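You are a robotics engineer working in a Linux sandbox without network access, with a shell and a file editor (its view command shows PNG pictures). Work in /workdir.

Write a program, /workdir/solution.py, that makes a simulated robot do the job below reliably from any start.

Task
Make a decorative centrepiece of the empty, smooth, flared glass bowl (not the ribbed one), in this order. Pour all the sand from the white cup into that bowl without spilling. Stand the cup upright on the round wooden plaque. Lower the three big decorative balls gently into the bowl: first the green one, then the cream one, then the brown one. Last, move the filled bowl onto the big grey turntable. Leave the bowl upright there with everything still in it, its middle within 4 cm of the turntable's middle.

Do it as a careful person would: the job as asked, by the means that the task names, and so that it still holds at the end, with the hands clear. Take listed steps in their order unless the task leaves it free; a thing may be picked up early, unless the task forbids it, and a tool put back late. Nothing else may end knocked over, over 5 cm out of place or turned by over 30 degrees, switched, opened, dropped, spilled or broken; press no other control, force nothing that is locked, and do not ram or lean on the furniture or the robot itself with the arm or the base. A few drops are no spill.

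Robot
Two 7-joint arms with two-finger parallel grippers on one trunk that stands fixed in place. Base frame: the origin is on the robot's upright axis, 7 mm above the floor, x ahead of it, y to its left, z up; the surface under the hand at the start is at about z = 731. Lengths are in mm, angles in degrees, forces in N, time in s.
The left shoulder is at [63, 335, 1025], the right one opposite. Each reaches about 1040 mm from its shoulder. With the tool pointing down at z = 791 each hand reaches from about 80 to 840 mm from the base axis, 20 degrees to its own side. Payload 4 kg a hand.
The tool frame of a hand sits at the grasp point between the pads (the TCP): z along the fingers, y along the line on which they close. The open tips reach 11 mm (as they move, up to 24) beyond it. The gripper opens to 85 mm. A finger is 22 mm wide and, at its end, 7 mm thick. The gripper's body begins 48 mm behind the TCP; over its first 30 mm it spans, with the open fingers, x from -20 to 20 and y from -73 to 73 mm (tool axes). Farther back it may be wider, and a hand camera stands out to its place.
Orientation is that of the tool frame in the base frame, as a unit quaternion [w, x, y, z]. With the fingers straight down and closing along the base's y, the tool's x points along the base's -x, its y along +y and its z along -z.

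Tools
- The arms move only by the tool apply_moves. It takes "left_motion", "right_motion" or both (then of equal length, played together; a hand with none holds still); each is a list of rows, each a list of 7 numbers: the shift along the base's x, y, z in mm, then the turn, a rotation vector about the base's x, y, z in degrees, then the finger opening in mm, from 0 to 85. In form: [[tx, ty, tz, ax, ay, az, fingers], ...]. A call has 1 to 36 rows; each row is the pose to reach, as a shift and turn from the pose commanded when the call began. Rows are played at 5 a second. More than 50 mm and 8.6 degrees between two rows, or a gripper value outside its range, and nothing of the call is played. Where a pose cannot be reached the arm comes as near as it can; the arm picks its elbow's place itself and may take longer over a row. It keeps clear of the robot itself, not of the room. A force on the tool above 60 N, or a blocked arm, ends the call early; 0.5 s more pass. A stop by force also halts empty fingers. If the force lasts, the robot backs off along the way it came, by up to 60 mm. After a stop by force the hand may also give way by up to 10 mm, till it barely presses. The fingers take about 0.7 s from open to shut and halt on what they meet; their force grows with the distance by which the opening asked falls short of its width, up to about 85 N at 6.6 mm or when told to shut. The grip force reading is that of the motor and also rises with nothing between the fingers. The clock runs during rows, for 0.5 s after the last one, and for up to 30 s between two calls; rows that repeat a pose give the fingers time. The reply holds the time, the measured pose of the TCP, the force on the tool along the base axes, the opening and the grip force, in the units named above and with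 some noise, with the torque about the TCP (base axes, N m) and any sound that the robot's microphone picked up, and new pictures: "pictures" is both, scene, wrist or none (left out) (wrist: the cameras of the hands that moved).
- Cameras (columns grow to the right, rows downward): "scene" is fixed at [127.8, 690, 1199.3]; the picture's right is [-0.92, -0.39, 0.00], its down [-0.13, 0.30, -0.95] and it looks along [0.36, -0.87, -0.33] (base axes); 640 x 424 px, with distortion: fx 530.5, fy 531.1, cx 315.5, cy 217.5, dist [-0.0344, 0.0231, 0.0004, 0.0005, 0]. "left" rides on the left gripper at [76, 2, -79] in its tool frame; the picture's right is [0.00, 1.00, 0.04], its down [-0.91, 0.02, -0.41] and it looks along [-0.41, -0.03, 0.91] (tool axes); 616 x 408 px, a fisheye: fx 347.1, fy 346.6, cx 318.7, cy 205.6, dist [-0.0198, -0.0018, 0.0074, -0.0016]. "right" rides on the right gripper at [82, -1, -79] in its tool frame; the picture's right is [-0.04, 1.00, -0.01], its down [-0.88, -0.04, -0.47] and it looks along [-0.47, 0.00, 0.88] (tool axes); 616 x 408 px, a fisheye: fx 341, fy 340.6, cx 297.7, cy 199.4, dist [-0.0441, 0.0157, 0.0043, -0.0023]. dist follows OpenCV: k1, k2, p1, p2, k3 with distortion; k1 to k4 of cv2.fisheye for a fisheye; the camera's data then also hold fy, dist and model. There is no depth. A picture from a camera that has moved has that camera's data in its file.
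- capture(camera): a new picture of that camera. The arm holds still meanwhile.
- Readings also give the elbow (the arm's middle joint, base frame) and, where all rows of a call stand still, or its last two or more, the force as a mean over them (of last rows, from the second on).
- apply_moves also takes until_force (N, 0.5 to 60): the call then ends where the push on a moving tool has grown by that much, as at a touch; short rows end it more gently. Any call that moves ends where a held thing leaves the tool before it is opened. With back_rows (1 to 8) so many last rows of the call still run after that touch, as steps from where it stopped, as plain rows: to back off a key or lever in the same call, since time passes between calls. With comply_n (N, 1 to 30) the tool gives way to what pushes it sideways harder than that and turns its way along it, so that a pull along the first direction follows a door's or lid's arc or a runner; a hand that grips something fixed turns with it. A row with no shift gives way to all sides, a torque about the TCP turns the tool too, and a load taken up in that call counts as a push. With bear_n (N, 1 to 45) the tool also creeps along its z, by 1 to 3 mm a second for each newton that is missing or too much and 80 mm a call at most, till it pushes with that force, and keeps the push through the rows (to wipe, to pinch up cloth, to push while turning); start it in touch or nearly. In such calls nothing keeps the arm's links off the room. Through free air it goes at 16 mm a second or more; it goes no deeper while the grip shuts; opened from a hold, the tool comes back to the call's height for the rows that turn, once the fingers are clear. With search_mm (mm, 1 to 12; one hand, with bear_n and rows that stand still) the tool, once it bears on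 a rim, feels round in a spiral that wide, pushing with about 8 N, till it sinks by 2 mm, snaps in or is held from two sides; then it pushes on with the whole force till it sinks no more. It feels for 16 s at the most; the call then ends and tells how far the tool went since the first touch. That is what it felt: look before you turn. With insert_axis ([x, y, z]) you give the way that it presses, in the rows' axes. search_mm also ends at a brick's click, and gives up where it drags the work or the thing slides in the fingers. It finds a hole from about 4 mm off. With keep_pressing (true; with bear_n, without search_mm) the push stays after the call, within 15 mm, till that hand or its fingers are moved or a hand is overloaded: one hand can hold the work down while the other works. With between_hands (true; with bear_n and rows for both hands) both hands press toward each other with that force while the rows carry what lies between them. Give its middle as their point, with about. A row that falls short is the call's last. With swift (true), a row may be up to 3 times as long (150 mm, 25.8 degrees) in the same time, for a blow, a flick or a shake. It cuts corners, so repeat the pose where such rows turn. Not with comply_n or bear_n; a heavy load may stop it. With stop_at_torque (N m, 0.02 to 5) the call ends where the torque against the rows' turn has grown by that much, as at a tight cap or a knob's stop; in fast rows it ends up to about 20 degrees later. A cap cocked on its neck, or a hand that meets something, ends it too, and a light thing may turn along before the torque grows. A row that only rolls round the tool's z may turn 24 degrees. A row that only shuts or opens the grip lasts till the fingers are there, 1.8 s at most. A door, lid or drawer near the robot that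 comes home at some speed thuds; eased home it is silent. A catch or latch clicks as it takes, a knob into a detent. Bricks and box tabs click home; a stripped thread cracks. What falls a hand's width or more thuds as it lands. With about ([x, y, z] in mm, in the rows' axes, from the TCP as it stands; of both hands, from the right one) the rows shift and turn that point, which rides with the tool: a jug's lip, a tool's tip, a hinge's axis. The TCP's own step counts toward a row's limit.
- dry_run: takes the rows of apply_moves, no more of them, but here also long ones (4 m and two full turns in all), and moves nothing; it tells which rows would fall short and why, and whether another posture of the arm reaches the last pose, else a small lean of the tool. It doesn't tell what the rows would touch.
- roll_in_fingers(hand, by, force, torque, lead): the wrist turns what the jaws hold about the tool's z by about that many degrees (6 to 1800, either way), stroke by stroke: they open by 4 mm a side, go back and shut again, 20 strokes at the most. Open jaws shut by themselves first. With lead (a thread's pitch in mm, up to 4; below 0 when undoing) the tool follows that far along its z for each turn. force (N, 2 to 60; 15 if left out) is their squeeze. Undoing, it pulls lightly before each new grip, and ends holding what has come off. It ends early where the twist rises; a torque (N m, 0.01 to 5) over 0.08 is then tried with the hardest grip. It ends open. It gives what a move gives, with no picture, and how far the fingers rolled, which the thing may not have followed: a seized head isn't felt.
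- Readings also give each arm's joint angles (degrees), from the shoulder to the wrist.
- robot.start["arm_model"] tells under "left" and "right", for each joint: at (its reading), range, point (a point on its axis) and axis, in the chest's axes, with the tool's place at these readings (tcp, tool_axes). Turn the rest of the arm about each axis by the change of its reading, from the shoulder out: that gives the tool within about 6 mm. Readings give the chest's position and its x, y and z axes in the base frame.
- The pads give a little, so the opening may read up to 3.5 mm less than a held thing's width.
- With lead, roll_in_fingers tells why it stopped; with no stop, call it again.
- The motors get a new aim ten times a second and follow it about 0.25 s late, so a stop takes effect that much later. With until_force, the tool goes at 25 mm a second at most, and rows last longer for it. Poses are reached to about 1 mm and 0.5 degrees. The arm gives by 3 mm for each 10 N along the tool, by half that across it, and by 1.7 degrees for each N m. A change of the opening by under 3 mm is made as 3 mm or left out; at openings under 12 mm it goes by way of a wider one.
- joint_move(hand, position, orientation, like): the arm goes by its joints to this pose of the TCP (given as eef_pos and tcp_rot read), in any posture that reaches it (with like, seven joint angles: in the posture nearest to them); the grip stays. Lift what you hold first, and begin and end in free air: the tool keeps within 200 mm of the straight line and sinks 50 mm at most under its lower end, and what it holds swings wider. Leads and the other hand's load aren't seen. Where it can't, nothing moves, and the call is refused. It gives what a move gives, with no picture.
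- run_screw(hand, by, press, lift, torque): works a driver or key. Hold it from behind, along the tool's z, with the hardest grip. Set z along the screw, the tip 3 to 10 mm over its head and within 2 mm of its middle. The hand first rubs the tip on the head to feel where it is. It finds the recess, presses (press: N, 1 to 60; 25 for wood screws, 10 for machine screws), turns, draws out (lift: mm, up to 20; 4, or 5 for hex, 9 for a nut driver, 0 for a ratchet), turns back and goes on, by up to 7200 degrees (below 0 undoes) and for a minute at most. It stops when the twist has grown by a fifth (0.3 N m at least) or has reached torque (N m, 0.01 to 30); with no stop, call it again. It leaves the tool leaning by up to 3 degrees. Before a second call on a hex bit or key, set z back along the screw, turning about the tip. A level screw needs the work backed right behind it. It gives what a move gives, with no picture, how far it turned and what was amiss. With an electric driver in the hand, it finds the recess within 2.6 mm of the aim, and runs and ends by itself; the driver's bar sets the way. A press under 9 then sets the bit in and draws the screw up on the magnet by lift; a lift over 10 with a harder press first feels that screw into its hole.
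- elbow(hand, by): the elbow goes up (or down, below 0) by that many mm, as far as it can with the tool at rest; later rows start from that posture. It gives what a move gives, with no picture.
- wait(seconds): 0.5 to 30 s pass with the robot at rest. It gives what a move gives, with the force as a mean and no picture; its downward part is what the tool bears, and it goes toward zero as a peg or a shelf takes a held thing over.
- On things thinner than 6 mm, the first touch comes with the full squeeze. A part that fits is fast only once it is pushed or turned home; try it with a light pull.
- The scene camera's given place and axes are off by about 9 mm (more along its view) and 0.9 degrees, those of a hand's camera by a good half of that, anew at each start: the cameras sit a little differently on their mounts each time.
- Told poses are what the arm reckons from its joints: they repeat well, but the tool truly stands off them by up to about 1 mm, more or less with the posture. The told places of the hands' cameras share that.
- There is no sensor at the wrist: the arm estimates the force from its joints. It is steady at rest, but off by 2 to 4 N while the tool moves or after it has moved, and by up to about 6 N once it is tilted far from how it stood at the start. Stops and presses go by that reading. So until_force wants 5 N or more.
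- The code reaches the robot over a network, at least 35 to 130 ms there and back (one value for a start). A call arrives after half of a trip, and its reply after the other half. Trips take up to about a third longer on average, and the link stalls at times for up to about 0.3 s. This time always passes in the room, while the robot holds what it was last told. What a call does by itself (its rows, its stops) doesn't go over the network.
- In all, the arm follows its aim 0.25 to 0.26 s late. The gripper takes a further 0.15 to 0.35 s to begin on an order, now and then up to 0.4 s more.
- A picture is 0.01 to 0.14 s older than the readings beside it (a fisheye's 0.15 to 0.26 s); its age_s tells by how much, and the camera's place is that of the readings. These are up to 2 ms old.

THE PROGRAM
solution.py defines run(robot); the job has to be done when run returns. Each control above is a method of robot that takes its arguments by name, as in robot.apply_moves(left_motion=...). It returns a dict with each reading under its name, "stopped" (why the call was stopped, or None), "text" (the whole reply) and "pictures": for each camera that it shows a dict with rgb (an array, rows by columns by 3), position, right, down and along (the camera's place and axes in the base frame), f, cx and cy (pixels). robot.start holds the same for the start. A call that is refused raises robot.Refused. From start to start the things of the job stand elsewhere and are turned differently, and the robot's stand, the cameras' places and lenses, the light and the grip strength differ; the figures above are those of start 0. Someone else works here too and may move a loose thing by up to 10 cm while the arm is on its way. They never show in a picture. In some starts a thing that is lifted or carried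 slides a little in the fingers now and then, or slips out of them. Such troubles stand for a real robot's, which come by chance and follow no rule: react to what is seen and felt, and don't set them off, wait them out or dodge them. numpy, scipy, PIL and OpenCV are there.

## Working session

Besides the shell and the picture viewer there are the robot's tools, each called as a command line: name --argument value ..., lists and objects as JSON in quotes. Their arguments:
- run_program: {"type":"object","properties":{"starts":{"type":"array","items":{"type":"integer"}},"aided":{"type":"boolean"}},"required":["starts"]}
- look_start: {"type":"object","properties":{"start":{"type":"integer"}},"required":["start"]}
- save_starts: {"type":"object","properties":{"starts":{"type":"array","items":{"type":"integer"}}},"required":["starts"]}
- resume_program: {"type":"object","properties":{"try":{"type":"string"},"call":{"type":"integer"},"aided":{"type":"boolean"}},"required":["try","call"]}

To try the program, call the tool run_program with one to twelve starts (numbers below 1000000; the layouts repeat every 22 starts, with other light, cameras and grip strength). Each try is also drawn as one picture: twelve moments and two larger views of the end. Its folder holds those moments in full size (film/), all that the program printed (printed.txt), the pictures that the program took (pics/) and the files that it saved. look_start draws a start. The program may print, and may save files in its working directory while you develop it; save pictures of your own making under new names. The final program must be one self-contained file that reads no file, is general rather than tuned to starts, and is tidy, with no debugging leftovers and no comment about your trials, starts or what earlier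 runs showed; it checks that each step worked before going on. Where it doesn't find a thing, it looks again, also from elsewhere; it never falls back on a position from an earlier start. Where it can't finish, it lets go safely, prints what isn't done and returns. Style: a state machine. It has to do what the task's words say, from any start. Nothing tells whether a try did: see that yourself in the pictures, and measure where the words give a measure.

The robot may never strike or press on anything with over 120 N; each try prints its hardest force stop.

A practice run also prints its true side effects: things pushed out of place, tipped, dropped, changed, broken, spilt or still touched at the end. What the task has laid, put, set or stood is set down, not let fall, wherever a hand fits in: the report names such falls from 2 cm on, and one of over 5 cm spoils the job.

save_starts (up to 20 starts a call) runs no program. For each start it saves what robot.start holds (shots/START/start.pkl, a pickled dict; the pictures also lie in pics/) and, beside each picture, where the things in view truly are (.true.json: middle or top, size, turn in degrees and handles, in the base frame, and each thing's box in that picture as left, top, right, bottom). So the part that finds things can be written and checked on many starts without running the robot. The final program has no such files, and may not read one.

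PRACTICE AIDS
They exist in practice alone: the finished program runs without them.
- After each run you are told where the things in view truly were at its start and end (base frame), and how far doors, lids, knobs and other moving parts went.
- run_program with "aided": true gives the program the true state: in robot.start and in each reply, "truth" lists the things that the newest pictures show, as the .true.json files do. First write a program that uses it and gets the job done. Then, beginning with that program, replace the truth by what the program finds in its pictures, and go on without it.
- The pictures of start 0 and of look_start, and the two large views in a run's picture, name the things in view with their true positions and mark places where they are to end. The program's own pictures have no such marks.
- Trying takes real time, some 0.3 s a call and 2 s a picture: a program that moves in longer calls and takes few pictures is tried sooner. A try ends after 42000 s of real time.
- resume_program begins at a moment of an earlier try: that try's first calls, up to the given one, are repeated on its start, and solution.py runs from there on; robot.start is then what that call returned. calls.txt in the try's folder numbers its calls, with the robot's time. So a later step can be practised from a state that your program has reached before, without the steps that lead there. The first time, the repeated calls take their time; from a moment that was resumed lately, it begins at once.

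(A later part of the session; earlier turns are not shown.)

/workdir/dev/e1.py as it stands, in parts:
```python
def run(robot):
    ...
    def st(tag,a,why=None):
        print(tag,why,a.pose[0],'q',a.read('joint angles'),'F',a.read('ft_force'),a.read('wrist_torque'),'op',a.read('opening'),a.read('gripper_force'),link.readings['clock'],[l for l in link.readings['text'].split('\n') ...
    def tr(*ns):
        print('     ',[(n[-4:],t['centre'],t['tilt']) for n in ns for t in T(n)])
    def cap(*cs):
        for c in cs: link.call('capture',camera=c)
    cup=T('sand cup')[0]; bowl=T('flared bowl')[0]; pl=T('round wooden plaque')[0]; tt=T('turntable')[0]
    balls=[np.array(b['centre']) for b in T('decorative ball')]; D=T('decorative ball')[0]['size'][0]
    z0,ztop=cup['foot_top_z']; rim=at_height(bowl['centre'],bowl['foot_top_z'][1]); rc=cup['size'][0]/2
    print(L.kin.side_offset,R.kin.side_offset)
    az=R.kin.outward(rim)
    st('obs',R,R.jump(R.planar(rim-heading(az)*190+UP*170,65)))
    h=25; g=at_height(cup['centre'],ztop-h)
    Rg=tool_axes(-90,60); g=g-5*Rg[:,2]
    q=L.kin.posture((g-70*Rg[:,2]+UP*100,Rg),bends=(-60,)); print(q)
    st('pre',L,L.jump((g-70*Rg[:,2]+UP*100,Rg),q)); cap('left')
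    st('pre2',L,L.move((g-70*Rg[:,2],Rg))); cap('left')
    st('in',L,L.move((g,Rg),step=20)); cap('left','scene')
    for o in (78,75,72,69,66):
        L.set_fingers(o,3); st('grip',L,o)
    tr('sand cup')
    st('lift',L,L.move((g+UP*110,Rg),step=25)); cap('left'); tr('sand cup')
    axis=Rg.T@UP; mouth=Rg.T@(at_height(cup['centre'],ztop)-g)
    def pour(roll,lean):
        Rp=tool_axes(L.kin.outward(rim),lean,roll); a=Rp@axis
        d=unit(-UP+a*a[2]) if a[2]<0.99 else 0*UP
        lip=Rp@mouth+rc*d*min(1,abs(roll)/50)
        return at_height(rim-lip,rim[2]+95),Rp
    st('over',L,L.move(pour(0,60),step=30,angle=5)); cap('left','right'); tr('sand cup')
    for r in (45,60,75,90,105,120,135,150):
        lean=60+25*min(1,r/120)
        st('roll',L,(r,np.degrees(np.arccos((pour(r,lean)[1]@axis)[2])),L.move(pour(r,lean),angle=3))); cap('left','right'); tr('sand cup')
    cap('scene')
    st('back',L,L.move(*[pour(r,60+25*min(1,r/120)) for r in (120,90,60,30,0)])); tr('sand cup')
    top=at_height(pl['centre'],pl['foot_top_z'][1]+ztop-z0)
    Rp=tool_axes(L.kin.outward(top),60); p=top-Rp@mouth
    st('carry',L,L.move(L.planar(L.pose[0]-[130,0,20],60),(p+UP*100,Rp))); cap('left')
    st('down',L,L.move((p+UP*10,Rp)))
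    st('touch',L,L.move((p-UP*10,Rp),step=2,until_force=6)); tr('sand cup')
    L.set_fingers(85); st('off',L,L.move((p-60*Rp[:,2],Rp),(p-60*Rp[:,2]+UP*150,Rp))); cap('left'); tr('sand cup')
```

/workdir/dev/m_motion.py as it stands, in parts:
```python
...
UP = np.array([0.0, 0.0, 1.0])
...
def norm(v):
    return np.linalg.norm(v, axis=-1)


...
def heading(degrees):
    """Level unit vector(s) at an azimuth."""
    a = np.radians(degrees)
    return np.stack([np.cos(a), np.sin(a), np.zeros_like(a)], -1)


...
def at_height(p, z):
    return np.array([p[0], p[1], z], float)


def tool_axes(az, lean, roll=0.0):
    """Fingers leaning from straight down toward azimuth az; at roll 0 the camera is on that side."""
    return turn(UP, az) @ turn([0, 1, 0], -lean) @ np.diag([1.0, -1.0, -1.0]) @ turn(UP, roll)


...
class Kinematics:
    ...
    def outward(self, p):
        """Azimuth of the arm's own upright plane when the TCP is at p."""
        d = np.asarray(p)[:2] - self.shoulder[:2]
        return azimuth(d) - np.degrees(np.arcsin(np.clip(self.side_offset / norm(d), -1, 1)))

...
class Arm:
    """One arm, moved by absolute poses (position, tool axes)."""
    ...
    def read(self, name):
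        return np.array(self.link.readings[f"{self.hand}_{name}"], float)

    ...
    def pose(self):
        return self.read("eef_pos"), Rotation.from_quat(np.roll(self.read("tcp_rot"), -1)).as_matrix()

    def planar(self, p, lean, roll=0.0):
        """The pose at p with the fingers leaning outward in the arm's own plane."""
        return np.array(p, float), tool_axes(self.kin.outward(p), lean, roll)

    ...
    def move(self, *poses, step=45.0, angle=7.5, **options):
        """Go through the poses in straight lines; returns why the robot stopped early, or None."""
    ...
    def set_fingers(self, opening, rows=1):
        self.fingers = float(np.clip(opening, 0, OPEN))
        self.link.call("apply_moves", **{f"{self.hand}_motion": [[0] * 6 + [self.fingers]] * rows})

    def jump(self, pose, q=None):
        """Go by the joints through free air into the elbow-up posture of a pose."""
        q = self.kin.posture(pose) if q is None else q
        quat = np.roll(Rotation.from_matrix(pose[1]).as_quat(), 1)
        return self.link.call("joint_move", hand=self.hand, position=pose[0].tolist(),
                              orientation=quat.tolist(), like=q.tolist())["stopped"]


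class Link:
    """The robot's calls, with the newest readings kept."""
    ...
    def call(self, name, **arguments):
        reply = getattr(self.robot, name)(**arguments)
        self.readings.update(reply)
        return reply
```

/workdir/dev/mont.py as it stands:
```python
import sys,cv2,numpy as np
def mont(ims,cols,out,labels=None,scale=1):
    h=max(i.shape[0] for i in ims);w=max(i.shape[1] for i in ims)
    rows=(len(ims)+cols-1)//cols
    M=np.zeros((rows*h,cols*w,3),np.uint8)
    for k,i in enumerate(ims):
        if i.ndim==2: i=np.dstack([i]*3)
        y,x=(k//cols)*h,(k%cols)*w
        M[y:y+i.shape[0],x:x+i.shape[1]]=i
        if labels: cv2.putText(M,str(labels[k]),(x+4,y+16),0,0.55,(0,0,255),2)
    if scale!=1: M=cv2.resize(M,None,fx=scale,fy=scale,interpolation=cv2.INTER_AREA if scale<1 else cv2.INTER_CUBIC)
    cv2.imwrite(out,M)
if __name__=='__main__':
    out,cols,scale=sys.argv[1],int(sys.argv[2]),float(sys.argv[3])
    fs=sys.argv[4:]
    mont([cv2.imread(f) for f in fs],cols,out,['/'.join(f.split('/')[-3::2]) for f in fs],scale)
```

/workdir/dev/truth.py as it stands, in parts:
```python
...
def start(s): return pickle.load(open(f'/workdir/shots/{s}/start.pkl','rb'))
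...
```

run_program --starts '[0]' --aided true

```text
start 0: the program ran to its end; ended at 71 s after 51 calls; force stops 3, the hardest at 75 N; side effects: orb on the floor; sand cup is still touched; picture: runs/004_start0/film.png
truly, at the start (base frame, mm): sand cup middle [356.0, 110.0, 773.0], turned -59.0 degrees; flared bowl middle [702.0, 85.0, 777.0], turned -89.0 degrees; round wooden plaque middle [468.0, -310.0, 737.0], turned 144.0 degrees; decorative ball middle [499.0, 85.0, 764.0], turned -19.0 degrees; decorative ball middle [397.0, -9.0, 764.0], turned -86.0 degrees; decorative ball middle [438.0, -167.0, 764.0], turned -60.0 degrees; turntable top [699.0, -238.0, 757.0], turned -89.0 degrees
truly, at the end (base frame, mm): sand cup middle [476.0, -220.0, 781.0], turned -2.0 degrees; flared bowl middle [702.0, 85.0, 777.0], turned -89.0 degrees; round wooden plaque middle [467.0, -311.0, 737.0], turned 144.0 degrees; decorative ball middle [499.0, 85.0, 764.0], turned -19.0 degrees; decorative ball middle [397.0, -9.0, 764.0], turned -86.0 degrees; decorative ball middle [399.0, -1144.0, 26.0], turned 84.0 degrees; turntable top [699.0, -238.0, 757.0], turned -89.0 degrees; turntable plate middle [699.0, -238.0, 753.0], turned to 0.0 degrees (shut 0.0, open 360.0); painting turntable middle [699.0, -238.0, 739.0], turned -89.0 degrees; sanding block middle [616.0, -523.0, 746.0], turned -44.0 degrees; outlet switch middle [749.0, -497.0, 769.0], turned to 14.0 degrees (shut -14.0, open 14.0)
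truly, parts that move: black can trigger turns from 0 (shut) to 17 (open) degrees: -0 at the start, -0 to -0 on the way, -0 at the end; turntable plate turns from 0 (shut) to 360 (open) degrees: 0 at the start, 0 to 0 on the way, 0 at the end; wire stand turns from 0 (shut) to 60 (open) degrees: 0 at the start, 0 to 0 on the way, 0 at the end; loaded glue stick slides from 0 (shut) to 97 (open) mm: 29.2 at the start, 29.2 to 29.2 on the way, 29.2 at the end; glue gun trigger turns from 0 (shut) to 18 (open) degrees: -0 at the start, -0 to -0 on the way, -0 at the end; outlet switch turns from -14 (shut) to 14 (open) degrees: 14 at the start, 14 to 14 on the way, 14 at the end

      [(' cup', [706.0, 86.0, 929.0], 134)]
back None [698.2  86.4 918.8] q [ 23.1  39.3   3.2 112.7   1.9 -32.2  -3.1] F [ 2.8 -3.4 -0.5] [0.11 0.22 0.08] op 68.5 16.8 62.2 []
      [(' cup', [703.0, 85.0, 899.0], 0)]
carry stopped in row 10 (left hand): the force on the tool passed its limit at 68 N (the readings are from after the stop) (hand on the other arm); the commanded pose is now the measured one [532.7 -65.  900.9] q [ 31.9  41.   -9.4 127.3  -1.3 -51.6  -3.9] F [ 3.8 -3.2  0.3] [ 0.11  0.17 -0.01] op 68.5 16.8 64.7 ['stops so far: 1, the hardest at 68 N', 'stopped in row 10 (left hand): the force on the tool passed its limit at 68 N (the readings are from after the stop) (hand on the other arm); the commanded pose is now the measured one']
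down stopped in row 6 (right hand): the force on the tool passed its limit at 74 N (the readings are from after the stop) (hand on the other arm); the commanded pose is now the measured one [ 492.  -165.7  829.5] q [ 34.1  54.5 -16.9 118.2   1.4 -53.3  -3.6] F [ 2.6 -1.2 -1.1] [-0.23  0.5  -0.06] op 67.8 14.3 66.5 ['stops so far: 2, the hardest at 74 N', 'stopped in row 6 (right hand): the force on the tool passed its limit at 74 N (the readings are from after the stop) (hand on the other arm); the commanded pose is now the measured one']
touch stopped in row 7 (left hand): the force on the tool changed by as much as was asked (hand on the other arm); the commanded pose now lies on the row's line, as far along as the tool got [ 497.  -168.7  830.6] q [ 34.4  54.6 -16.4 117.2   1.5 -52.8  -2.8] F [ 4.8 -0.9 -1. ] [-0.27  0.23 -0.42] op 67.8 14.5 68.5 ['heard: thud', 'stops so far: 2, the hardest at 74 N', "stopped in row 7 (left hand): the force on the tool changed by as much as was asked (hand on the other arm); the commanded pose now lies on the row's line, as far along as the tool got"]
      [(' cup', [498.0, -178.0, 814.0], 18)]
off stopped in row 6 (left hand): the force on the tool passed its limit at 75 N (the readings are from after the stop) (hand on the other arm); the commanded pose is now the measured one [ 471.9 -202.   815.7] q [ 35.4  58.4 -18.8 115.    3.6 -54.2   0.7] F [ 1.7 -2.5 -2.4] [ 0.1   0.33 -0.13] op 85.1 0.0 71.2 ['stops so far: 3, the hardest at 75 N', 'stopped in row 6 (left hand): the force on the tool passed its limit at 75 N (the readings are from after the stop) (hand on the other arm); the commanded pose is now the measured one']
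      [(' cup', [478.0, -225.0, 782.0], 32)]
```

```bash
cd /workdir && head -36 runs/004_start0/printed.txt | cut -c1-200 | sed 's/np.float64//; s/  */ /g'; cd runs/004_start0/pics; ls *.png | tr '\n' ' '; cd /workdir;  python3 dev/mont.py v/a.png 4 0.75 $(ls runs/004_start0/pics/*.png | grep -v 000_ | sed -n '2,4p;6,7p;9p;11p;13,15p;17p;19p;21,24p')
```

```text
-1.392736545573598 1.3354079924646953
obs None [541.7 -18.1 993.1] q [ 32.3 23.3 -0.6 132.8 0. -41.1 0.5] F [-0.1 2.7 -1.5] [-0.17 -0.07 -0.23] op 85.1 0.0 8.1 []
[-21.06510974 32.0707253 0. 130.60379075 118.90824981
 -67.39296086 -17.5314075 ]
pre None [356.4 174.6 926.4] q [-22.1 32.1 -1.5 130.5 119.1 -66.7 -18. ] F [ 2.1 -2. 0.3] [ 0.3 0.28 -0.46] op 85.1 0.1 19.2 []
pre2 None [355.2 175.1 826. ] q [-22.3 50.2 -1.5 130.9 111. -58.6 0.7] F [ 1.3 -2.7 2.1] [ 0.4 0.17 -0.15] op 85.1 0.1 20.9 []
in None [356. 114.2 791.9] q [-16. 57.2 -7.4 132.5 95.6 -52.5 10.1] F [ 2.8 -2.2 2.6] [ 0.35 0.31 -0.39] op 85.1 0.1 22.7 []
grip 78 [356.2 114.6 792. ] q [-16. 57.1 -7.4 132.6 95.5 -52.5 10.1] F [ 2.8 -2.2 2.6] [ 0.36 0.31 -0.37] op 78.4 0.0 24.5 []
grip 75 [356.2 114.6 792. ] q [-16. 57.1 -7.4 132.6 95.5 -52.5 10.1] F [ 2.9 -2.3 2.6] [ 0.36 0.31 -0.39] op 75.2 0.0 25.7 []
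grip 72 [356.2 114.6 792. ] q [-16. 57.1 -7.4 132.6 95.5 -52.5 10.1] F [ 2.9 -2.3 2.6] [ 0.36 0.31 -0.39] op 72.3 0.1 26.8 []
grip 69 [356.1 114.5 792.1] q [-16. 57.1 -7.4 132.6 95.6 -52.5 10.1] F [ 2.6 -2.1 2.8] [ 0.36 0.33 -0.37] op 69.4 2.5 28.0 []
grip 66 [356.4 114.6 792.4] q [-16. 57. -7.4 132.6 95.6 -52.5 10. ] F [ 3.1 -1.9 3. ] [ 0.4 0.28 -0.42] op 68.5 18.9 29.9 []
 [(' cup', [357.0, 110.0, 773.0], 0)]
lift None [355.5 114.6 901.5] q [-16.6 36.3 -8.6 133.8 107.1 -57.3 -13. ] F [ 0.3 -2.6 -0.9] [ 0.24 0. -0.42] op 68.5 19.5 31.9 []
 [(' cup', [356.0, 109.0, 882.0], 0)]
over None [698.5 85.5 918. ] q [ 23.9 39.4 4.2 112.6 2.4 -32. -4.1] F [ 3. -4.2 -2. ] [-0.11 0.1 0.2 ] op 68.5 18.8 35.7 []
 [(' cup', [704.0, 84.0, 898.0], 0)]
roll (45, (41.47471936654724), None) [725.7 117.3 917.4] q [ 29.6 46.4 20.3 114.6 12.8 -50.9 24.9] F [ 1.9 -2.9 -1.9] [-0.05 0.07 0.12] op 68.5 19.0 40.1 []
 [(' cup', [739.0, 124.0, 903.0], 41)]
roll (60, (55.71398091529397), None) [727.6 116.1 918.7] q [ 33. 49.6 25.7 115.3 12.5 -57.7 36. ] F [ 2.3 -1.2 -1.9] [-0.29 0.12 -0.16] op 68.5 18.8 42.5 []
 [(' cup', [743.0, 124.0, 907.0], 56)]
roll (75, (70.04634757428403), None) [724.7 110.6 918.3] q [ 38. 53. 31.2 116.5 9. -63.1 47.7] F [ 3.9 -2. -2.2] [-0.26 0.19 -0.02] op 68.5 19.0 45.0 []
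 [(' cup', [742.0, 119.0, 911.0], 70)]
roll (90, (84.40217263626597), None) [718.6 105.6 916.9] q [ 42.8 57.7 37.1 117.8 6. -69.8 57.6] F [ 3.4 -2.9 -0.9] [-0.13 0.36 0.19] op 68.5 18.6 47.4 []
 [(' cup', [737.0, 114.0, 914.0], 84)]
roll (105, (98.69805892097246), None) [712.4 97.4 918.1] q [ 47.6 62.2 41.9 118.7 1.5 -74.4 68.2] F [ 3.6 -1.4 -0.3] [-0.02 0.4 -0.08] op 68.5 19.3 49.8 []
 [(' cup', [731.0, 106.0, 920.0], 99)]
roll (120, (112.81687535474809), None) [704.4 92.3 918.2] q [ 52. 66.9 46.7 119.7 -2.9 -77.9 78.1] F [ 4. -3. -1.9] [-0.44 -0.01 -0.05] op 68.5 17.4 52.1 []
 [(' cup', [723.0, 99.0, 925.0], 113)]
roll (135, (124.50403698232438), None) [697.4 85.8 918.6] q [ 56.2 70.4 51.8 120.6 -4.5 -78.3 87.1] F [ 4.2 -2.6 0.4] [-0.25 0.23 -0.06] op 68.5 16.6 54.3 []
 [(' cup', [715.0, 90.0, 928.0], 124)]
roll (150, (134.7139830125626), None) [689.3 84.7 917.2] q [ 60.3 74. 57.1 122. -5.7 -77.9 95.6] F [ 4.6 -2.2 0. ] [-0.1 0.19 -0.01] op 68.5 16.8 56.6 []
 [(' cup', [706.0, 86.0, 929.0], 134)]
back None [698.2 86.4 918.8] q [ 23.1 39.3 3.2 112.7 1.9 -32.2 -3.1] F [ 2.8 -3.4 -0.5] [0.11 0.22 0.08] op 68.5 16.8 62.2 []
 [(' cup', [703.0, 85.0, 899.0], 0)]
carry stopped in row 10 (left hand): the force on the tool passed its limit at 68 N (the readings are from after the stop) (hand on the other arm); the commanded pose is now the measured one [532.7 -6
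000_left.png 000_right.png 000_scene.png 005_left.png 007_left.png 009_left.png 010_scene.png 018_left.png 021_left.png 022_right.png 024_left.png 025_right.png 028_left.png 029_right.png 031_left.png 032_right.png 034_left.png 035_right.png 038_left.png 039_right.png 041_left.png 042_right.png 045_left.png 046_right.png 048_left.png 049_right.png 050_scene.png 054_left.png 060_left.png 
```

View /workdir/v/a.png

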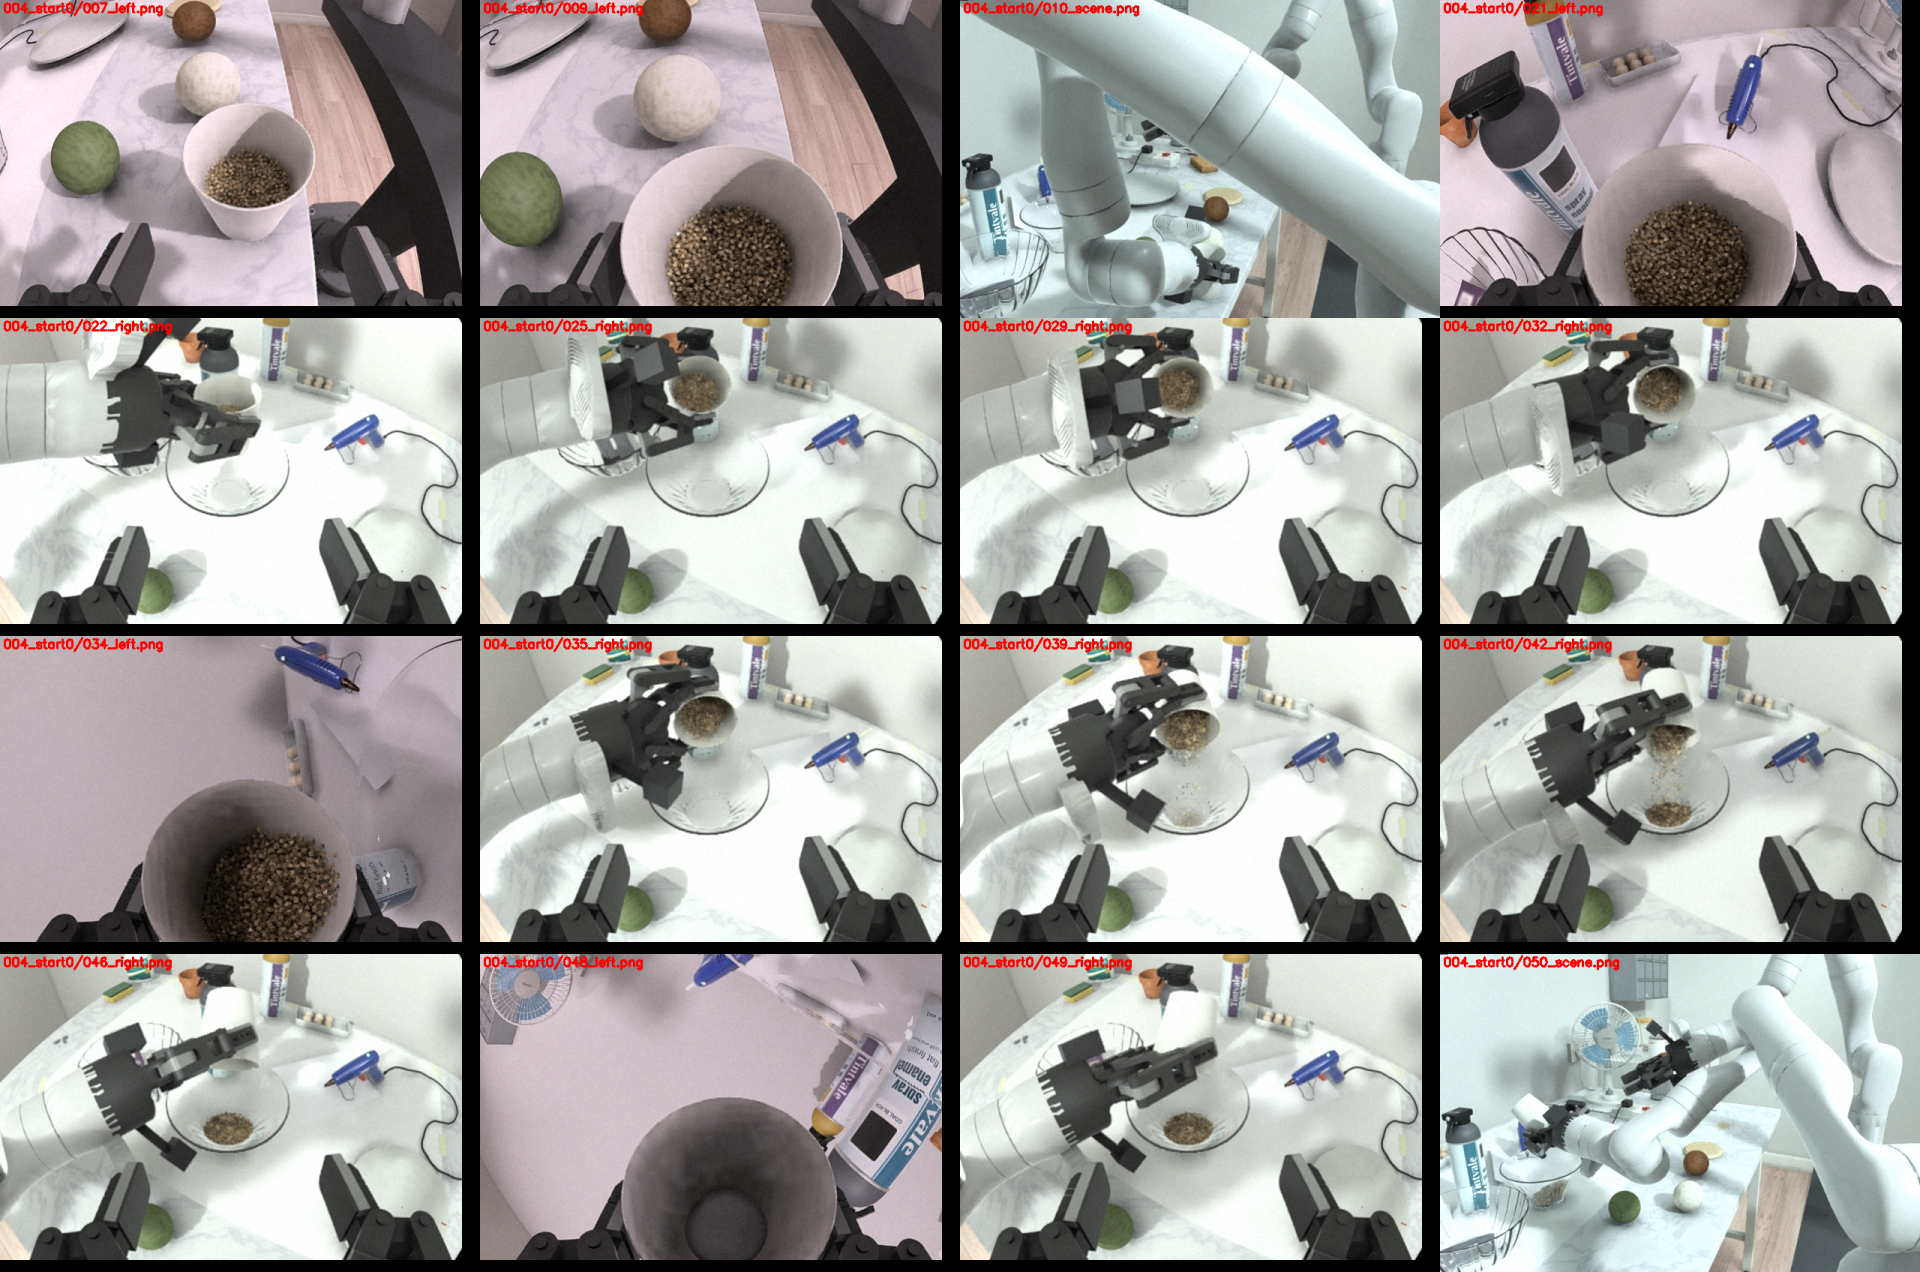

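```bash
cd /workdir && python3 - <<'EOF'
s=open('dev/e1.py').read()
s=s.replace("    st('obs',R,R.jump(R.planar(rim-heading(az)*190+UP*170,65)))","    st('obs',R,R.jump(R.planar([430,-560,1150],20)))")
s=s.replace("for r in (45,60,75,90,105,120,135,150):","for r in (45,75,105,120,135,150):").replace("cap('left','right'); tr('sand cup')","pass").replace("; cap('left')","").replace("cap('left','scene')","pass").replace("    cap('scene')\n","")
s=s.replace("tool_axes(L.kin.outward(rim),lean,roll)","tool_axes(L.kin.outward(rim),lean,-roll)")
s+='''
    print('=====')
    b=balls[0]
    st('pre',L,L.jump(L.planar(b+UP*150,10))); cap('left')
    st('in',L,L.move(L.planar(b,10),step=25)); cap('left')
    L.set_fingers(D-4); st('grip',L)
    st('lift',L,L.move(L.planar(b+UP*130,10))); cap('left'); tr('decorative ball')
    st('over',L,L.move(L.planar(rim+UP*70,15))); cap('left')
    st('over',L,L.move(L.planar(rim,15))); cap('left')
    st('touch',L,L.move(L.planar(at_height(rim,z0+D/2),15),step=2,until_force=6)); cap('left'); tr('decorative ball','flared bowl')
    L.set_fingers(D+8,3); cap('left'); tr('decorative ball','flared bowl')
    st('up',L,L.move(L.planar(rim+UP*100,15))); cap('left','scene'); tr('decorative ball','flared bowl')
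'''
open('dev/e2.py','w').write(s)
EOF
cat dev/m_motion.py dev/e2.py > solution.py
```

```text
(no output)
```

run_program --starts '[0]' --aided true

```text
start 0: the program ran to its end; ended at 92 s after 41 calls; force stops 0; side effects: none; picture: runs/005_start0/film.png
truly, at the start (base frame, mm): sand cup middle [356.0, 110.0, 773.0], turned -59.0 degrees; flared bowl middle [702.0, 85.0, 777.0], turned -89.0 degrees; round wooden plaque middle [468.0, -310.0, 737.0], turned 144.0 degrees; decorative ball middle [499.0, 85.0, 764.0], turned -19.0 degrees; decorative ball middle [397.0, -9.0, 764.0], turned -86.0 degrees; decorative ball middle [438.0, -167.0, 764.0], turned -60.0 degrees; turntable top [699.0, -238.0, 757.0], turned -89.0 degrees
truly, at the end (base frame, mm): sand cup middle [468.0, -311.0, 784.0], turned -26.0 degrees; flared bowl middle [700.0, 86.0, 777.0], turned -89.0 degrees; round wooden plaque middle [468.0, -310.0, 737.0], turned 144.0 degrees; decorative ball middle [705.0, 68.0, 780.0], turned -16.0 degrees; decorative ball middle [397.0, -9.0, 764.0], turned -86.0 degrees; decorative ball middle [438.0, -167.0, 764.0], turned -60.0 degrees; turntable top [699.0, -238.0, 757.0], turned -89.0 degrees; black can trigger middle [818.0, 202.0, 926.0], turned to -0.0 degrees (shut 0.0, open 17.0); black spray paint can middle [823.0, 172.0, 842.0], turned -81.0 degrees; ribbed bowl middle [695.0, 291.0, 774.0], turned -89.0 degrees; bag of wooden balls middle [702.0, 312.0, 748.0], its own corners [[639.0, 269.0, 745.0], [702.0, 236.0, 741.0], [760.0, 344.0, 772.0], [697.0, 376.0, 776.0]], 86% lying open; sheet of paper middle [899.0, -36.0, 733.0], its own corners [[860.0, 81.0, 746.0], [774.0, -22.0, 732.0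], [935.0, -156.0, 732.0], [1020.0, -55.0, 748.0]], 100% lying open; wire stand middle [905.0, -73.0, 746.0], turned to 0.0 degrees (shut 0.0, open 60.0); glue gun middle [924.0, -91.0, 761.0], turned -44.0 degrees; glue gun trigger middle [926.0, -93.0, 768.0], turned to -0.0 degrees (shut 0.0, open 18.0); loaded glue stick middle [942.0, -109.0, 820.0], slid to 29.2 (shut 0.0, open 97.0)
truly, parts that move: black can trigger turns from 0 (shut) to 17 (open) degrees: -0 at the start, -0 to -0 on the way, -0 at the end; wire stand turns from 0 (shut) to 60 (open) degrees: 0 at the start, 0 to 0 on the way, 0 at the end; glue gun trigger turns from 0 (shut) to 18 (open) degrees: -0 at the start, -0 to -0 on the way, -0 at the end; loaded glue stick slides from 0 (shut) to 97 (open) mm: 29.2 at the start, 29.2 to 29.2 on the way, 29.2 at the end; turntable plate turns from 0 (shut) to 360 (open) degrees: 0 at the start, 0 to 0 on the way, 0 at the end; outlet switch turns from -14 (shut) to 14 (open) degrees: 14 at the start, 14 to 14 on the way, 14 at the end
pose now lies on the row's line, as far along as the tool got [ 466.5 -306.   804.2] q [ 53.4  58.8  -6.2  97.5  -3.7 -36.5   7.9] F [ 3.8 -1.2  2.6] [ 0.18  0.41 -0.33] op 68.5 16.8 65.1 ["stopped in row 10 (left hand): the force on the tool changed by as much as was asked; the commanded pose now lies on the row's line, as far along as the tool got"]
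      [(' cup', [470.0, -310.0, 784.0], 0)]
off None [ 437.6 -262.2  983.3] q [ 52.8  33.4  -6.3 106.   -6.3 -19.1   8.9] F [ 3.9 -0.6 -1.1] [-0.21  0.25 -0.54] op 85.1 0.1 68.3 []
      [(' cup', [468.0, -311.0, 784.0], 0)]
=====
pre None [499.4  84.7 914.1] q [29.2 27.2  0.2 97.7 -0.2 45.2  0.2] F [ 1.4 -1.3 -1.6] [ 0.17  0.06 -0.02] op 85.1 0.1 72.3 []
in None [498.4  85.2 764.1] q [ 29.   42.3   0.  105.8   0.   22.1   0. ] F [ 0.1 -1.6 -0.5] [ 0.33 -0.02  0.11] op 85.1 0.2 74.8 []
grip None [498.4  85.2 764.3] q [ 29.   42.3   0.  105.8   0.   22.1   0. ] F [-0.2 -1.4  0.2] [ 0.28 -0.06  0.08] op 65.6 23.8 76.7 []
lift None [499.5  85.  894. ] q [28.8 28.7 -0.3 99.8  0.3 41.3 -0.2] F [ 0.9 -2.  -1. ] [ 0.15 -0.03 -0.16] op 65.6 23.8 78.3 []
      [('ball', [500.0, 84.0, 894.0], 0), ('ball', [397.0, -9.0, 764.0], 0), ('ball', [438.0, -167.0, 764.0], 0)]
over None [702.1  85.5 893. ] q [21.6 48.1  1.9 63.  -1.8 53.9  1. ] F [ 0.  -1.5  0.7] [ 0.05  0.09 -0.14] op 65.6 23.9 80.5 []
over None [701.4  84.6 822.3] q [21.6 52.7  1.7 67.5 -1.9 44.8  1. ] F [ 2.1 -2.5  0.2] [0.56 0.32 0.1 ] op 65.6 23.7 82.0 []
touch stopped in row 28 (left hand): the force on the tool changed by as much as was asked; the commanded pose now lies on the row's line, as far along as the tool got [702.7  84.2 779. ] q [21.4 56.4  1.3 68.5 -1.8 40.1  1.6] F [ 2.  -3.7  3. ] [0.45 0.21 0.05] op 65.6 24.7 88.2 ["stopped in row 28 (left hand): the force on the tool changed by as much as was asked; the commanded pose now lies on the row's line, as far along as the tool got"]
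      [('ball', [704.0, 84.0, 779.0], 5), ('ball', [397.0, -9.0, 764.0], 0), ('ball', [438.0, -167.0, 764.0], 0), ('bowl', [702.0, 87.0, 777.0], 0)]
      [('ball', [706.0, 78.0, 782.0], 7), ('ball', [397.0, -9.0, 764.0], 0), ('ball', [438.0, -167.0, 764.0], 0), ('bowl', [700.0, 86.0, 777.0], 0)]
up None [701.7  85.3 923.5] q [21.2 46.7  1.3 60.  -1.6 58.5  0.9] F [ 0.5 -2.5  0.5] [ 0.43  0.17 -0.12] op 74.2 0.1 91.9 []
      [('ball', [705.0, 68.0, 780.0], 24), ('ball', [397.0, -9.0, 764.0], 0), ('ball', [438.0, -167.0, 764.0], 0), ('bowl', [700.0, 86.0, 777.0], 0)]
```

```bash
cd /workdir && grep -E '^(roll|back|carry|down)' runs/005_start0/printed.txt | cut -c1-170 | sed 's/np.float64//; s/  */ /g'; python3 dev/mont.py v/a.png 3 0.8 $(ls runs/005_start0/pics/*.png | grep -v 000_ )
```

```text
roll (45, (41.47471936654724), None) [699.1 45.5 919.5] q [ 17.7 46.3 -12.4 113.7 -11. -50.5 -31.3] F [ 2. -2.3 -1.1] [ 0.03 0.31 -0.06] op 68.5 19.5 39.8 
roll (75, (70.04634757428403), None) [700.7 50.9 916.6] q [ 8.7 53. -23.9 115.2 -8. -63. -53.8] F [ 2.8 -3.1 -2. ] [-0.1 0. 0.09] op 68.5 19.3 42.9 
roll (105, (98.69805892097246), None) [701.1 68.2 917.9] q [ -0.3 60.8 -33.4 116.8 -0.9 -74.1 -75.9] F [ 3.2 -3.3 -1.3] [-0.04 0.19 0.12] op 68.5 19.7 46.1
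roll (120, (112.81687535474809), None) [699.8 78.4 919. ] q [ -4.6 65.6 -38. 117.4 3.5 -79.2 -85.7] F [ 4.9 -1.9 0.2] [-0.15 0.23 -0.21] op 68.5 18.3 48.
roll (135, (124.50403698232438), None) [696.9 87.4 917. ] q [ -9.3 68.7 -43.6 118.4 5. -79.1 -95.1] F [ 4.2 -2.2 -0.4] [-0.23 -0.03 -0.08] op 68.5 16.9 50.
roll (150, (134.7139830125626), None) [693.4 93.8 917.9] q [ -13.5 72.2 -49. 119.3 6.8 -79. -103.9] F [ 3.5 -1.9 0.1] [-0.15 0.09 -0.16] op 68.5 17
back None [697.8 86.4 918.8] q [ 23.1 39.2 3.2 112.7 2.3 -32. -3.6] F [ 3.5 -3.1 -0.2] [0.08 0.14 0.07] op 68.5 17.4 57.6 []
carry None [ 465.3 -307.3 903.1] q [ 54.3 46.7 -5.2 97.8 -6. -24.4 8.5] F [4.5 0.1 1.4] [ 0.06 0.58 -0.66] op 68.5 16.8 61.2 []
down None [ 466. -306.3 813.4] q [ 53. 57.7 -6.6 97.7 -3. -35.5 7.8] F [ 2.7 -2.5 1.6] [ 0.2 0.36 -0.04] op 68.5 16.5 62.5 []
```

View /workdir/v/a.png

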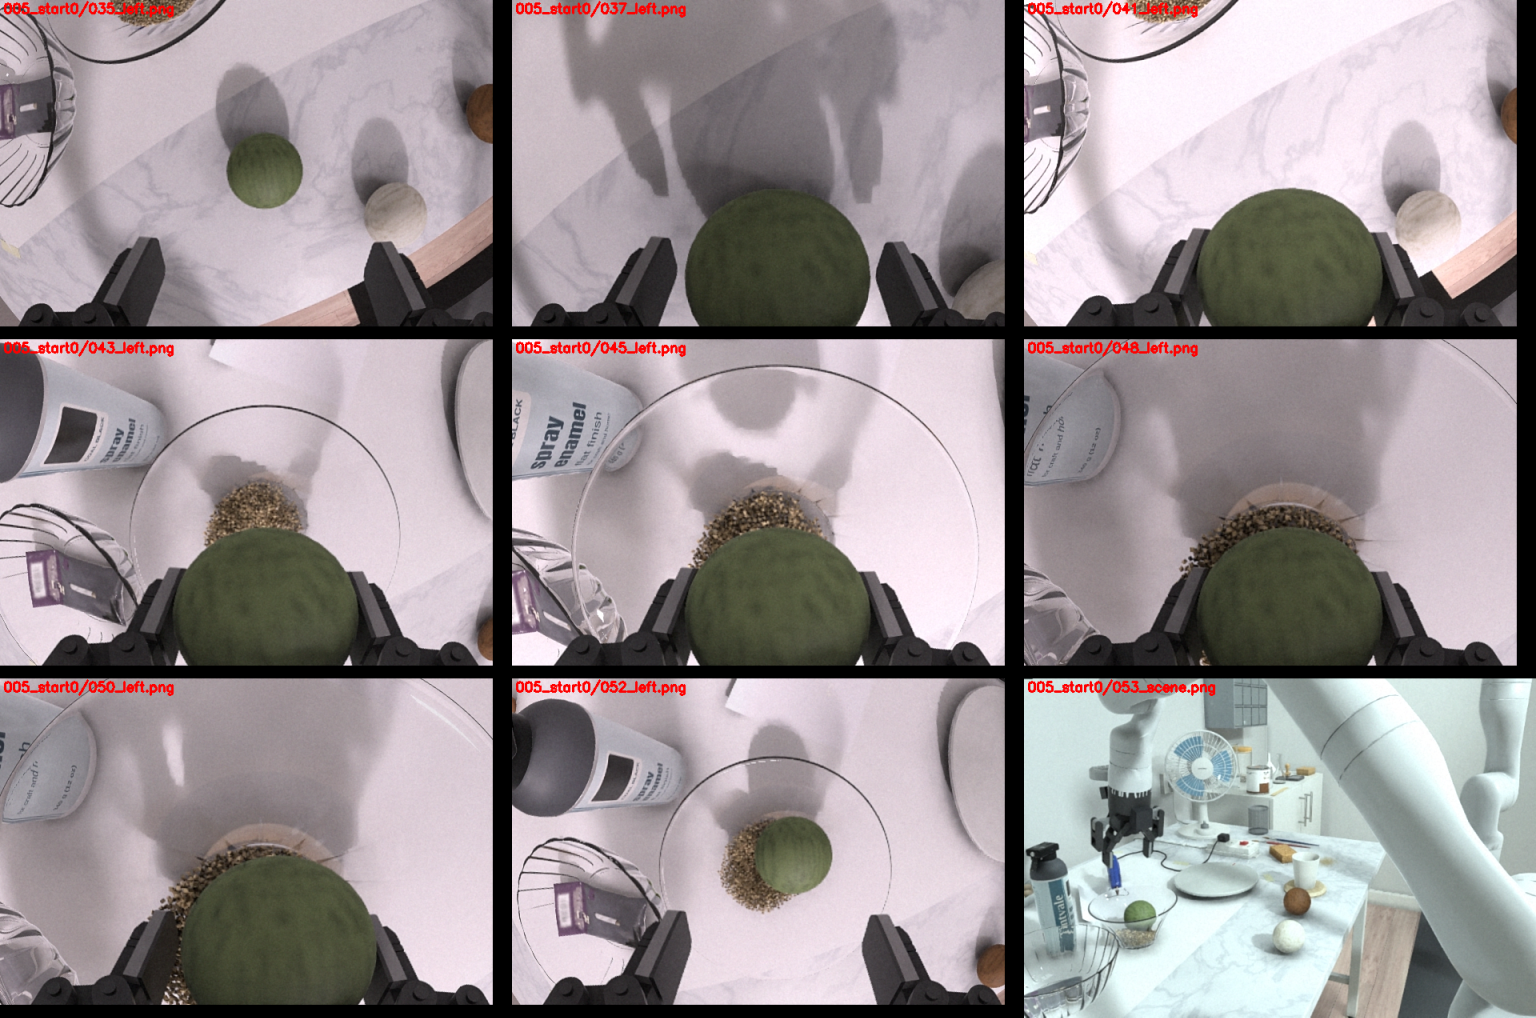

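```bash
cd /workdir && tail -2 runs/005_start0/calls.txt; cat > dev/e3.py <<'EOF'

def run(robot):
    print(robot.start.keys())
    link=Link(robot); L=Arm(link,'left'); R=Arm(link,'right')
    def T(n): return [t for t in link.readings['truth'] if t['name']==n]
    def st(tag,a,why=None):
        print(tag,str(why)[:90],a.pose[0],'q',a.read('joint angles').round(),'F',a.read('ft_force'),a.read('wrist_torque'),'op',a.read('opening'),a.read('gripper_force'),link.readings['clock'],[l for l in link.readings['text'].split('\n') if not l.startswith(('left','right','chest','clock','stopped'))])
    def tr(*ns):
        print('     ',[(n[-4:],t['centre'],t['tilt']) for n in ns or ('decorative ball','flared bowl') for t in T(n)])
    def cap(*cs):
        for c in cs: link.call('capture',camera=c)
    link.call('wait',seconds=0.5)
    bowl=T('flared bowl')[0]; tt=np.array(T('turntable')[0]['top']); D=66
    z0=731; c=at_height(bowl['centre'],z0); rim=c+UP*91
    zz=np.linspace(0,91,92); rr=np.interp(zz,[0,25,50,72,91],[32,44,55,69,85])
    def rest(xy,others):
        d=norm(xy[:2]-c[:2]); m=np.abs(rr-d)<33
        z=z0+max(45,(zz[m]+np.sqrt(33**2-(rr[m]-d)**2)).max() if m.any() else 0)
        for o in others:
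            e=norm(xy[:2]-o[:2])
            if e<66: z=max(z,o[2]+np.sqrt(66**2-e*e))
        return z
    for i,az in ((1,95),(2,-15)):
        b=np.array(T('decorative ball')[i]['centre'])
        L.fingers=85
        st('pre',L,L.move(L.planar(b+UP*160,5)))
        st('in',L,L.move(L.planar(b+UP*3,5),step=25))
        L.set_fingers(D-5); st('grip',L)
        st('lift',L,L.move(L.planar(b+UP*170,5)))
        cap('scene')
        others=[np.array(t['centre']) for t in T('decorative ball')[:i]]
        p=min((at_height(c+d*heading(az),rest(c+d*heading(az),others)) for d in range(10,60)),key=lambda p:p[2]); print(p-c)
        st('over',L,L.move(L.planar(at_height(p,z0+200),25))); cap('left')
        st('over',L,L.move(L.planar(p+UP*15,25))); cap('left')
        st('touch',L,L.move(L.planar(p-UP*10,25),step=1.5,until_force=5)); tr()
        L.set_fingers(D+9,3); cap('left'); tr()
        st('up',L,L.move(L.planar(p+UP*100-30*heading(-20),25))); cap('left','scene'); tr()
    print('====')
    az=L.kin.outward(rim); lean=40
    g=c-heading(az)*79.5+UP*83
    Rg=tool_axes(az,lean,90); L.fingers=35
    st('pre',L,L.move((g-Rg[:,2]*70+UP*40,Rg),(g-Rg[:,2]*70,Rg))); cap('left')
    st('in',L,L.move((g,Rg),step=5,until_force=6)); cap('left','scene'); tr()
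    L.set_fingers(15,3); st('grip',L); tr()
    L.set_fingers(0); st('grip',L); tr(); cap('left')
    st('lift',L,L.move((g+UP*60,Rg),step=8)); tr(); cap('left','scene')
    az2=L.kin.outward(tt); R2=tool_axes(az2,lean,90); g2=tt-heading(az2)*79.5+UP*83
    st('carry',L,L.move((g2+UP*34,R2),step=20,angle=3)); tr(); cap('left','scene')
    st('touch',L,L.move((g2-UP*10,R2),step=2,until_force=12)); tr()
    L.set_fingers(30,3); tr()
    st('out',L,L.move((g2-70*R2[:,2],R2),step=15)); cap('left','scene'); tr()
EOF
cat dev/m_motion.py dev/e3.py > solution.py
```

```text
40 92.0 s capture
41 92.1 s capture
```

resume_program --try "runs/005_start0" --call 41 --aided true

```text
start 0: the program ran to its end; ended at 165 s after 50 calls; force stops 0; side effects: none; picture: runs/006_start0/film.png
truly, at the start (base frame, mm): sand cup middle [356.0, 110.0, 773.0], turned -59.0 degrees; flared bowl middle [702.0, 85.0, 777.0], turned -89.0 degrees; round wooden plaque middle [468.0, -310.0, 737.0], turned 144.0 degrees; decorative ball middle [499.0, 85.0, 764.0], turned -19.0 degrees; decorative ball middle [397.0, -9.0, 764.0], turned -86.0 degrees; decorative ball middle [438.0, -167.0, 764.0], turned -60.0 degrees; turntable top [699.0, -238.0, 757.0], turned -89.0 degrees
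truly, at the end (base frame, mm): sand cup middle [468.0, -311.0, 784.0], turned -26.0 degrees; flared bowl middle [703.0, -240.0, 803.0], turned -111.0 degrees; round wooden plaque middle [468.0, -310.0, 737.0], turned 144.0 degrees; decorative ball middle [697.0, -257.0, 804.0], turned -41.0 degrees; decorative ball middle [705.0, -203.0, 841.0], turned -107.0 degrees; decorative ball middle [744.0, -255.0, 850.0], turned -17.0 degrees; turntable top [699.0, -238.0, 757.0], turned -82.0 degrees; turntable plate middle [699.0, -238.0, 753.0], turned to 6.7 degrees (shut 0.0, open 360.0); painting turntable middle [699.0, -238.0, 739.0], turned -89.0 degrees; wire stand middle [905.0, -73.0, 746.0], turned to 0.0 degrees (shut 0.0, open 60.0); glue gun middle [924.0, -91.0, 761.0], turned -44.0 degrees; loaded glue stick middle [942.0, -109.0, 820.0], slid to 29.2 (shut 0.0, open 97.0); glue gun trigger middle [926.0, -93.0, 768.0], turned to -0.0 degrees (shut 0.0, open 18.0); sheet of paper middle [899.0, -36.0, 733.0], its own corners [[860.0, 81.0, 746.0], [774.0, -22.0, 732.0], [935.0, -156.0, 732.0], [1020.0, -55.0, 748.0]], 100% lying open; outlet switch middle [749.0, -497.0, 769.0], turned to 14.0 degrees (shut -14.0, open 14.0); black spray paint can middle [823.0, 172.0, 842.0], turned -81.0 degrees
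truly, parts that move: black can trigger turns from 0 (shut) to 17 (open) degrees: -0 at the start, -0 to -0 on the way, -0 at the end; wire stand turns from 0 (shut) to 60 (open) degrees: 0 at the start, 0 to 0 on the way, 0 at the end; glue gun trigger turns from 0 (shut) to 18 (open) degrees: -0 at the start, -0 to -0 on the way, -0 at the end; loaded glue stick slides from 0 (shut) to 97 (open) mm: 29.2 at the start, 29.2 to 29.2 on the way, 29.2 at the end; turntable plate turns from 0 (shut) to 360 (open) degrees: 0 at the start, 0 to 6.7 on the way, 6.7 at the end; outlet switch turns from -14 (shut) to 14 (open) degrees: 14 at the start, 14 to 14 on the way, 14 at the end
'ball', [708.0, 74.0, 779.0], 25), ('ball', [694.0, 127.0, 815.0], 37), ('ball', [751.0, 95.0, 824.0], 39), ('bowl', [707.0, 92.0, 777.0], 0)]
====
pre None [583.2 129.6 868. ] q [ 36.  32.  20. 122.  37. -16.  49.] F [ 2.7 -4.5  0.9] [0.53 0.45 0.3 ] op 35.2 0.0 137.5 []
in None [625.5 114.9 813.8] q [ 35.  43.  21. 115.  34. -21.  49.] F [ 1.6 -1.4 -0.3] [-0.17  0.25  0.01] op 35.2 0.1 141.6 []
      [('ball', [708.0, 74.0, 779.0], 25), ('ball', [694.0, 127.0, 815.0], 37), ('ball', [751.0, 95.0, 824.0], 39), ('bowl', [707.0, 92.0, 777.0], 0)]
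grip None [625.9 114.7 814.3] q [ 35.  43.  21. 115.  34. -20.  49.] F [ 0.4 -2.5  0.2] [-0.06  0.04  0.15] op 15.4 0.2 143.3 []
      [('ball', [708.0, 74.0, 779.0], 25), ('ball', [694.0, 127.0, 815.0], 37), ('ball', [751.0, 95.0, 824.0], 39), ('bowl', [707.0, 92.0, 777.0], 0)]
grip None [625.7 114.7 814.9] q [ 34.  43.  20. 115.  35. -20.  49.] F [ 2.8 -2.4  1.6] [0.01 0.5  0.08] op 4.5 81.6 144.7 []
      [('ball', [704.0, 70.0, 780.0], 27), ('ball', [692.0, 124.0, 817.0], 38), ('ball', [746.0, 87.0, 828.0], 38), ('bowl', [704.0, 89.0, 779.0], 3)]
lift None [626.5 114.  872.8] q [ 30.  34.  13. 113.  41. -10.  47.] F [ 3.3 -1.7 -6.4] [ 0.22  0.93 -0.18] op 4.5 81.9 148.1 []
      [('ball', [704.0, 70.0, 838.0], 27), ('ball', [693.0, 122.0, 875.0], 38), ('ball', [746.0, 85.0, 886.0], 37), ('bowl', [705.0, 88.0, 837.0], 4)]
carry None [ 639.  -185.4  875.4] q [ 33.  51. -17.  76.  42.  18.  56.] F [ 2.8 -2.7 -5.2] [0.68 0.78 0.04] op 4.5 81.5 153.0 []
      [('ball', [696.0, -255.0, 840.0], 27), ('ball', [704.0, -201.0, 878.0], 38), ('ball', [741.0, -255.0, 888.0], 37), ('bowl', [703.0, -238.0, 839.0], 3)]
touch stopped in row 25 (left hand): the force on the tool changed by as much as was asked; the  [ 638.9 -186.8  839.8] q [ 35.  54. -12.  77.  44.  11.  53.] F [ 2.8 -2.9  0.1] [ 0.39  0.58 -0.05] op 4.5 81.4 158.9 []
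      [('ball', [696.0, -257.0, 806.0], 27), ('ball', [704.0, -202.0, 843.0], 39), ('ball', [741.0, -256.0, 855.0], 38), ('bowl', [703.0, -240.0, 805.0], 4)]
      [('ball', [697.0, -257.0, 804.0], 25), ('ball', [705.0, -203.0, 841.0], 36), ('ball', [744.0, -255.0, 850.0], 39), ('bowl', [703.0, -240.0, 803.0], 0)]
out None [ 608.5 -154.6  893.3] q [ 32.  45. -16.  85.  42.  14.  54.] F [ 2.  -2.2  0.9] [ 0.25  0.33 -0.24] op 30.1 0.1 164.4 []
      [('ball', [697.0, -257.0, 804.0], 25), ('ball', [705.0, -203.0, 841.0], 36), ('ball', [744.0, -255.0, 850.0], 39), ('bowl', [703.0, -240.0, 803.0], 0)]
```

```bash
cd /workdir && sed -n '1,/====/p' runs/006_start0/printed.txt | grep -vE '^(pre|in|grip|lift|over)' | cut -c1-400 | sed 's/np.float64//; s/  */ /g; s/\.0//g; s/stopped in row.*asked//'; python3 dev/mont.py v/a.png 4 0.7 $(ls runs/006_start0/pics/*.png | tail -20 | sed -n '1,2p;4,6p;8,12p;14,16p;18,20p')
```

```text
dict_keys(['stopped', 'text', 'clock', 'left_eef_pos', 'left_tcp_rot', 'left_ft_force', 'left_wrist_torque', 'left_opening', 'left_gripper_force', 'left_joint angles', 'left_elbow', 'right_eef_pos', 'right_tcp_rot', 'right_ft_force', 'right_wrist_torque', 'right_opening', 'right_gripper_force', 'right_joint angles', 'right_elbow', 'chest position', 'chest axes', 'taken', 'truth', 'pictures', 'arm_
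[-3.31191822 37.85539853 84.7524297 ]
touch ; the [696.2 123.7 824.2] q [18. 46. 1. 86. -3. 23. 2.] F [ 1.5 -0.7 1.3] [ 0.14 0.22 -0.14] op 65.6 32.3 108.8 []
 [('ball', [706, 73, 780], 23), ('ball', [698, 123, 822], 20), ('ball', [438, -167, 764], 0), ('bowl', [702, 91, 777], 0)]
 [('ball', [708, 77, 779], 22), ('ball', [689, 129, 815], 40), ('ball', [438, -167, 764], 0), ('bowl', [702, 95, 777], 0)]
up None [668.1 133.9 916.7] q [19. 35. 2. 88. -2. 32. 1.] F [ 1.5 -3.3 0.5] [ 0.36 0.27 -09] op 75.2 0.1 112.1 []
 [('ball', [708, 77, 779], 22), ('ball', [689, 129, 815], 40), ('ball', [438, -167, 764], 0), ('bowl', [702, 95, 777], 0)]
[ 48.29629131 -12.94095226 100.66222698]
touch ; the [748.6 73. 833.6] q [20. 53. 0. 68. -0. 34. 0.] F [ 1.5 -2.9 -0.1] [0.39 0.1 0.14] op 65.6 32.6 129.3 []
 [('ball', [708, 74, 778], 24), ('ball', [694, 127, 815], 36), ('ball', [750, 73, 830], 20), ('bowl', [707, 92, 777], 0)]
 [('ball', [708, 74, 778], 24), ('ball', [694, 127, 815], 36), ('ball', [751, 76, 828], 20), ('bowl', [707, 92, 777], 0)]
up None [720.5 83.4 931.6] q [20. 42. 0. 71. 0. 42. 0.] F [ 0.9 -2.2 -0.2] [ 0.25 01 -0.11] op 75.2 0.1 133.5 []
 [('ball', [708, 74, 779], 25), ('ball', [694, 127, 815], 37), ('ball', [751, 95, 824], 39), ('bowl', [707, 92, 777], 0)]
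====
```

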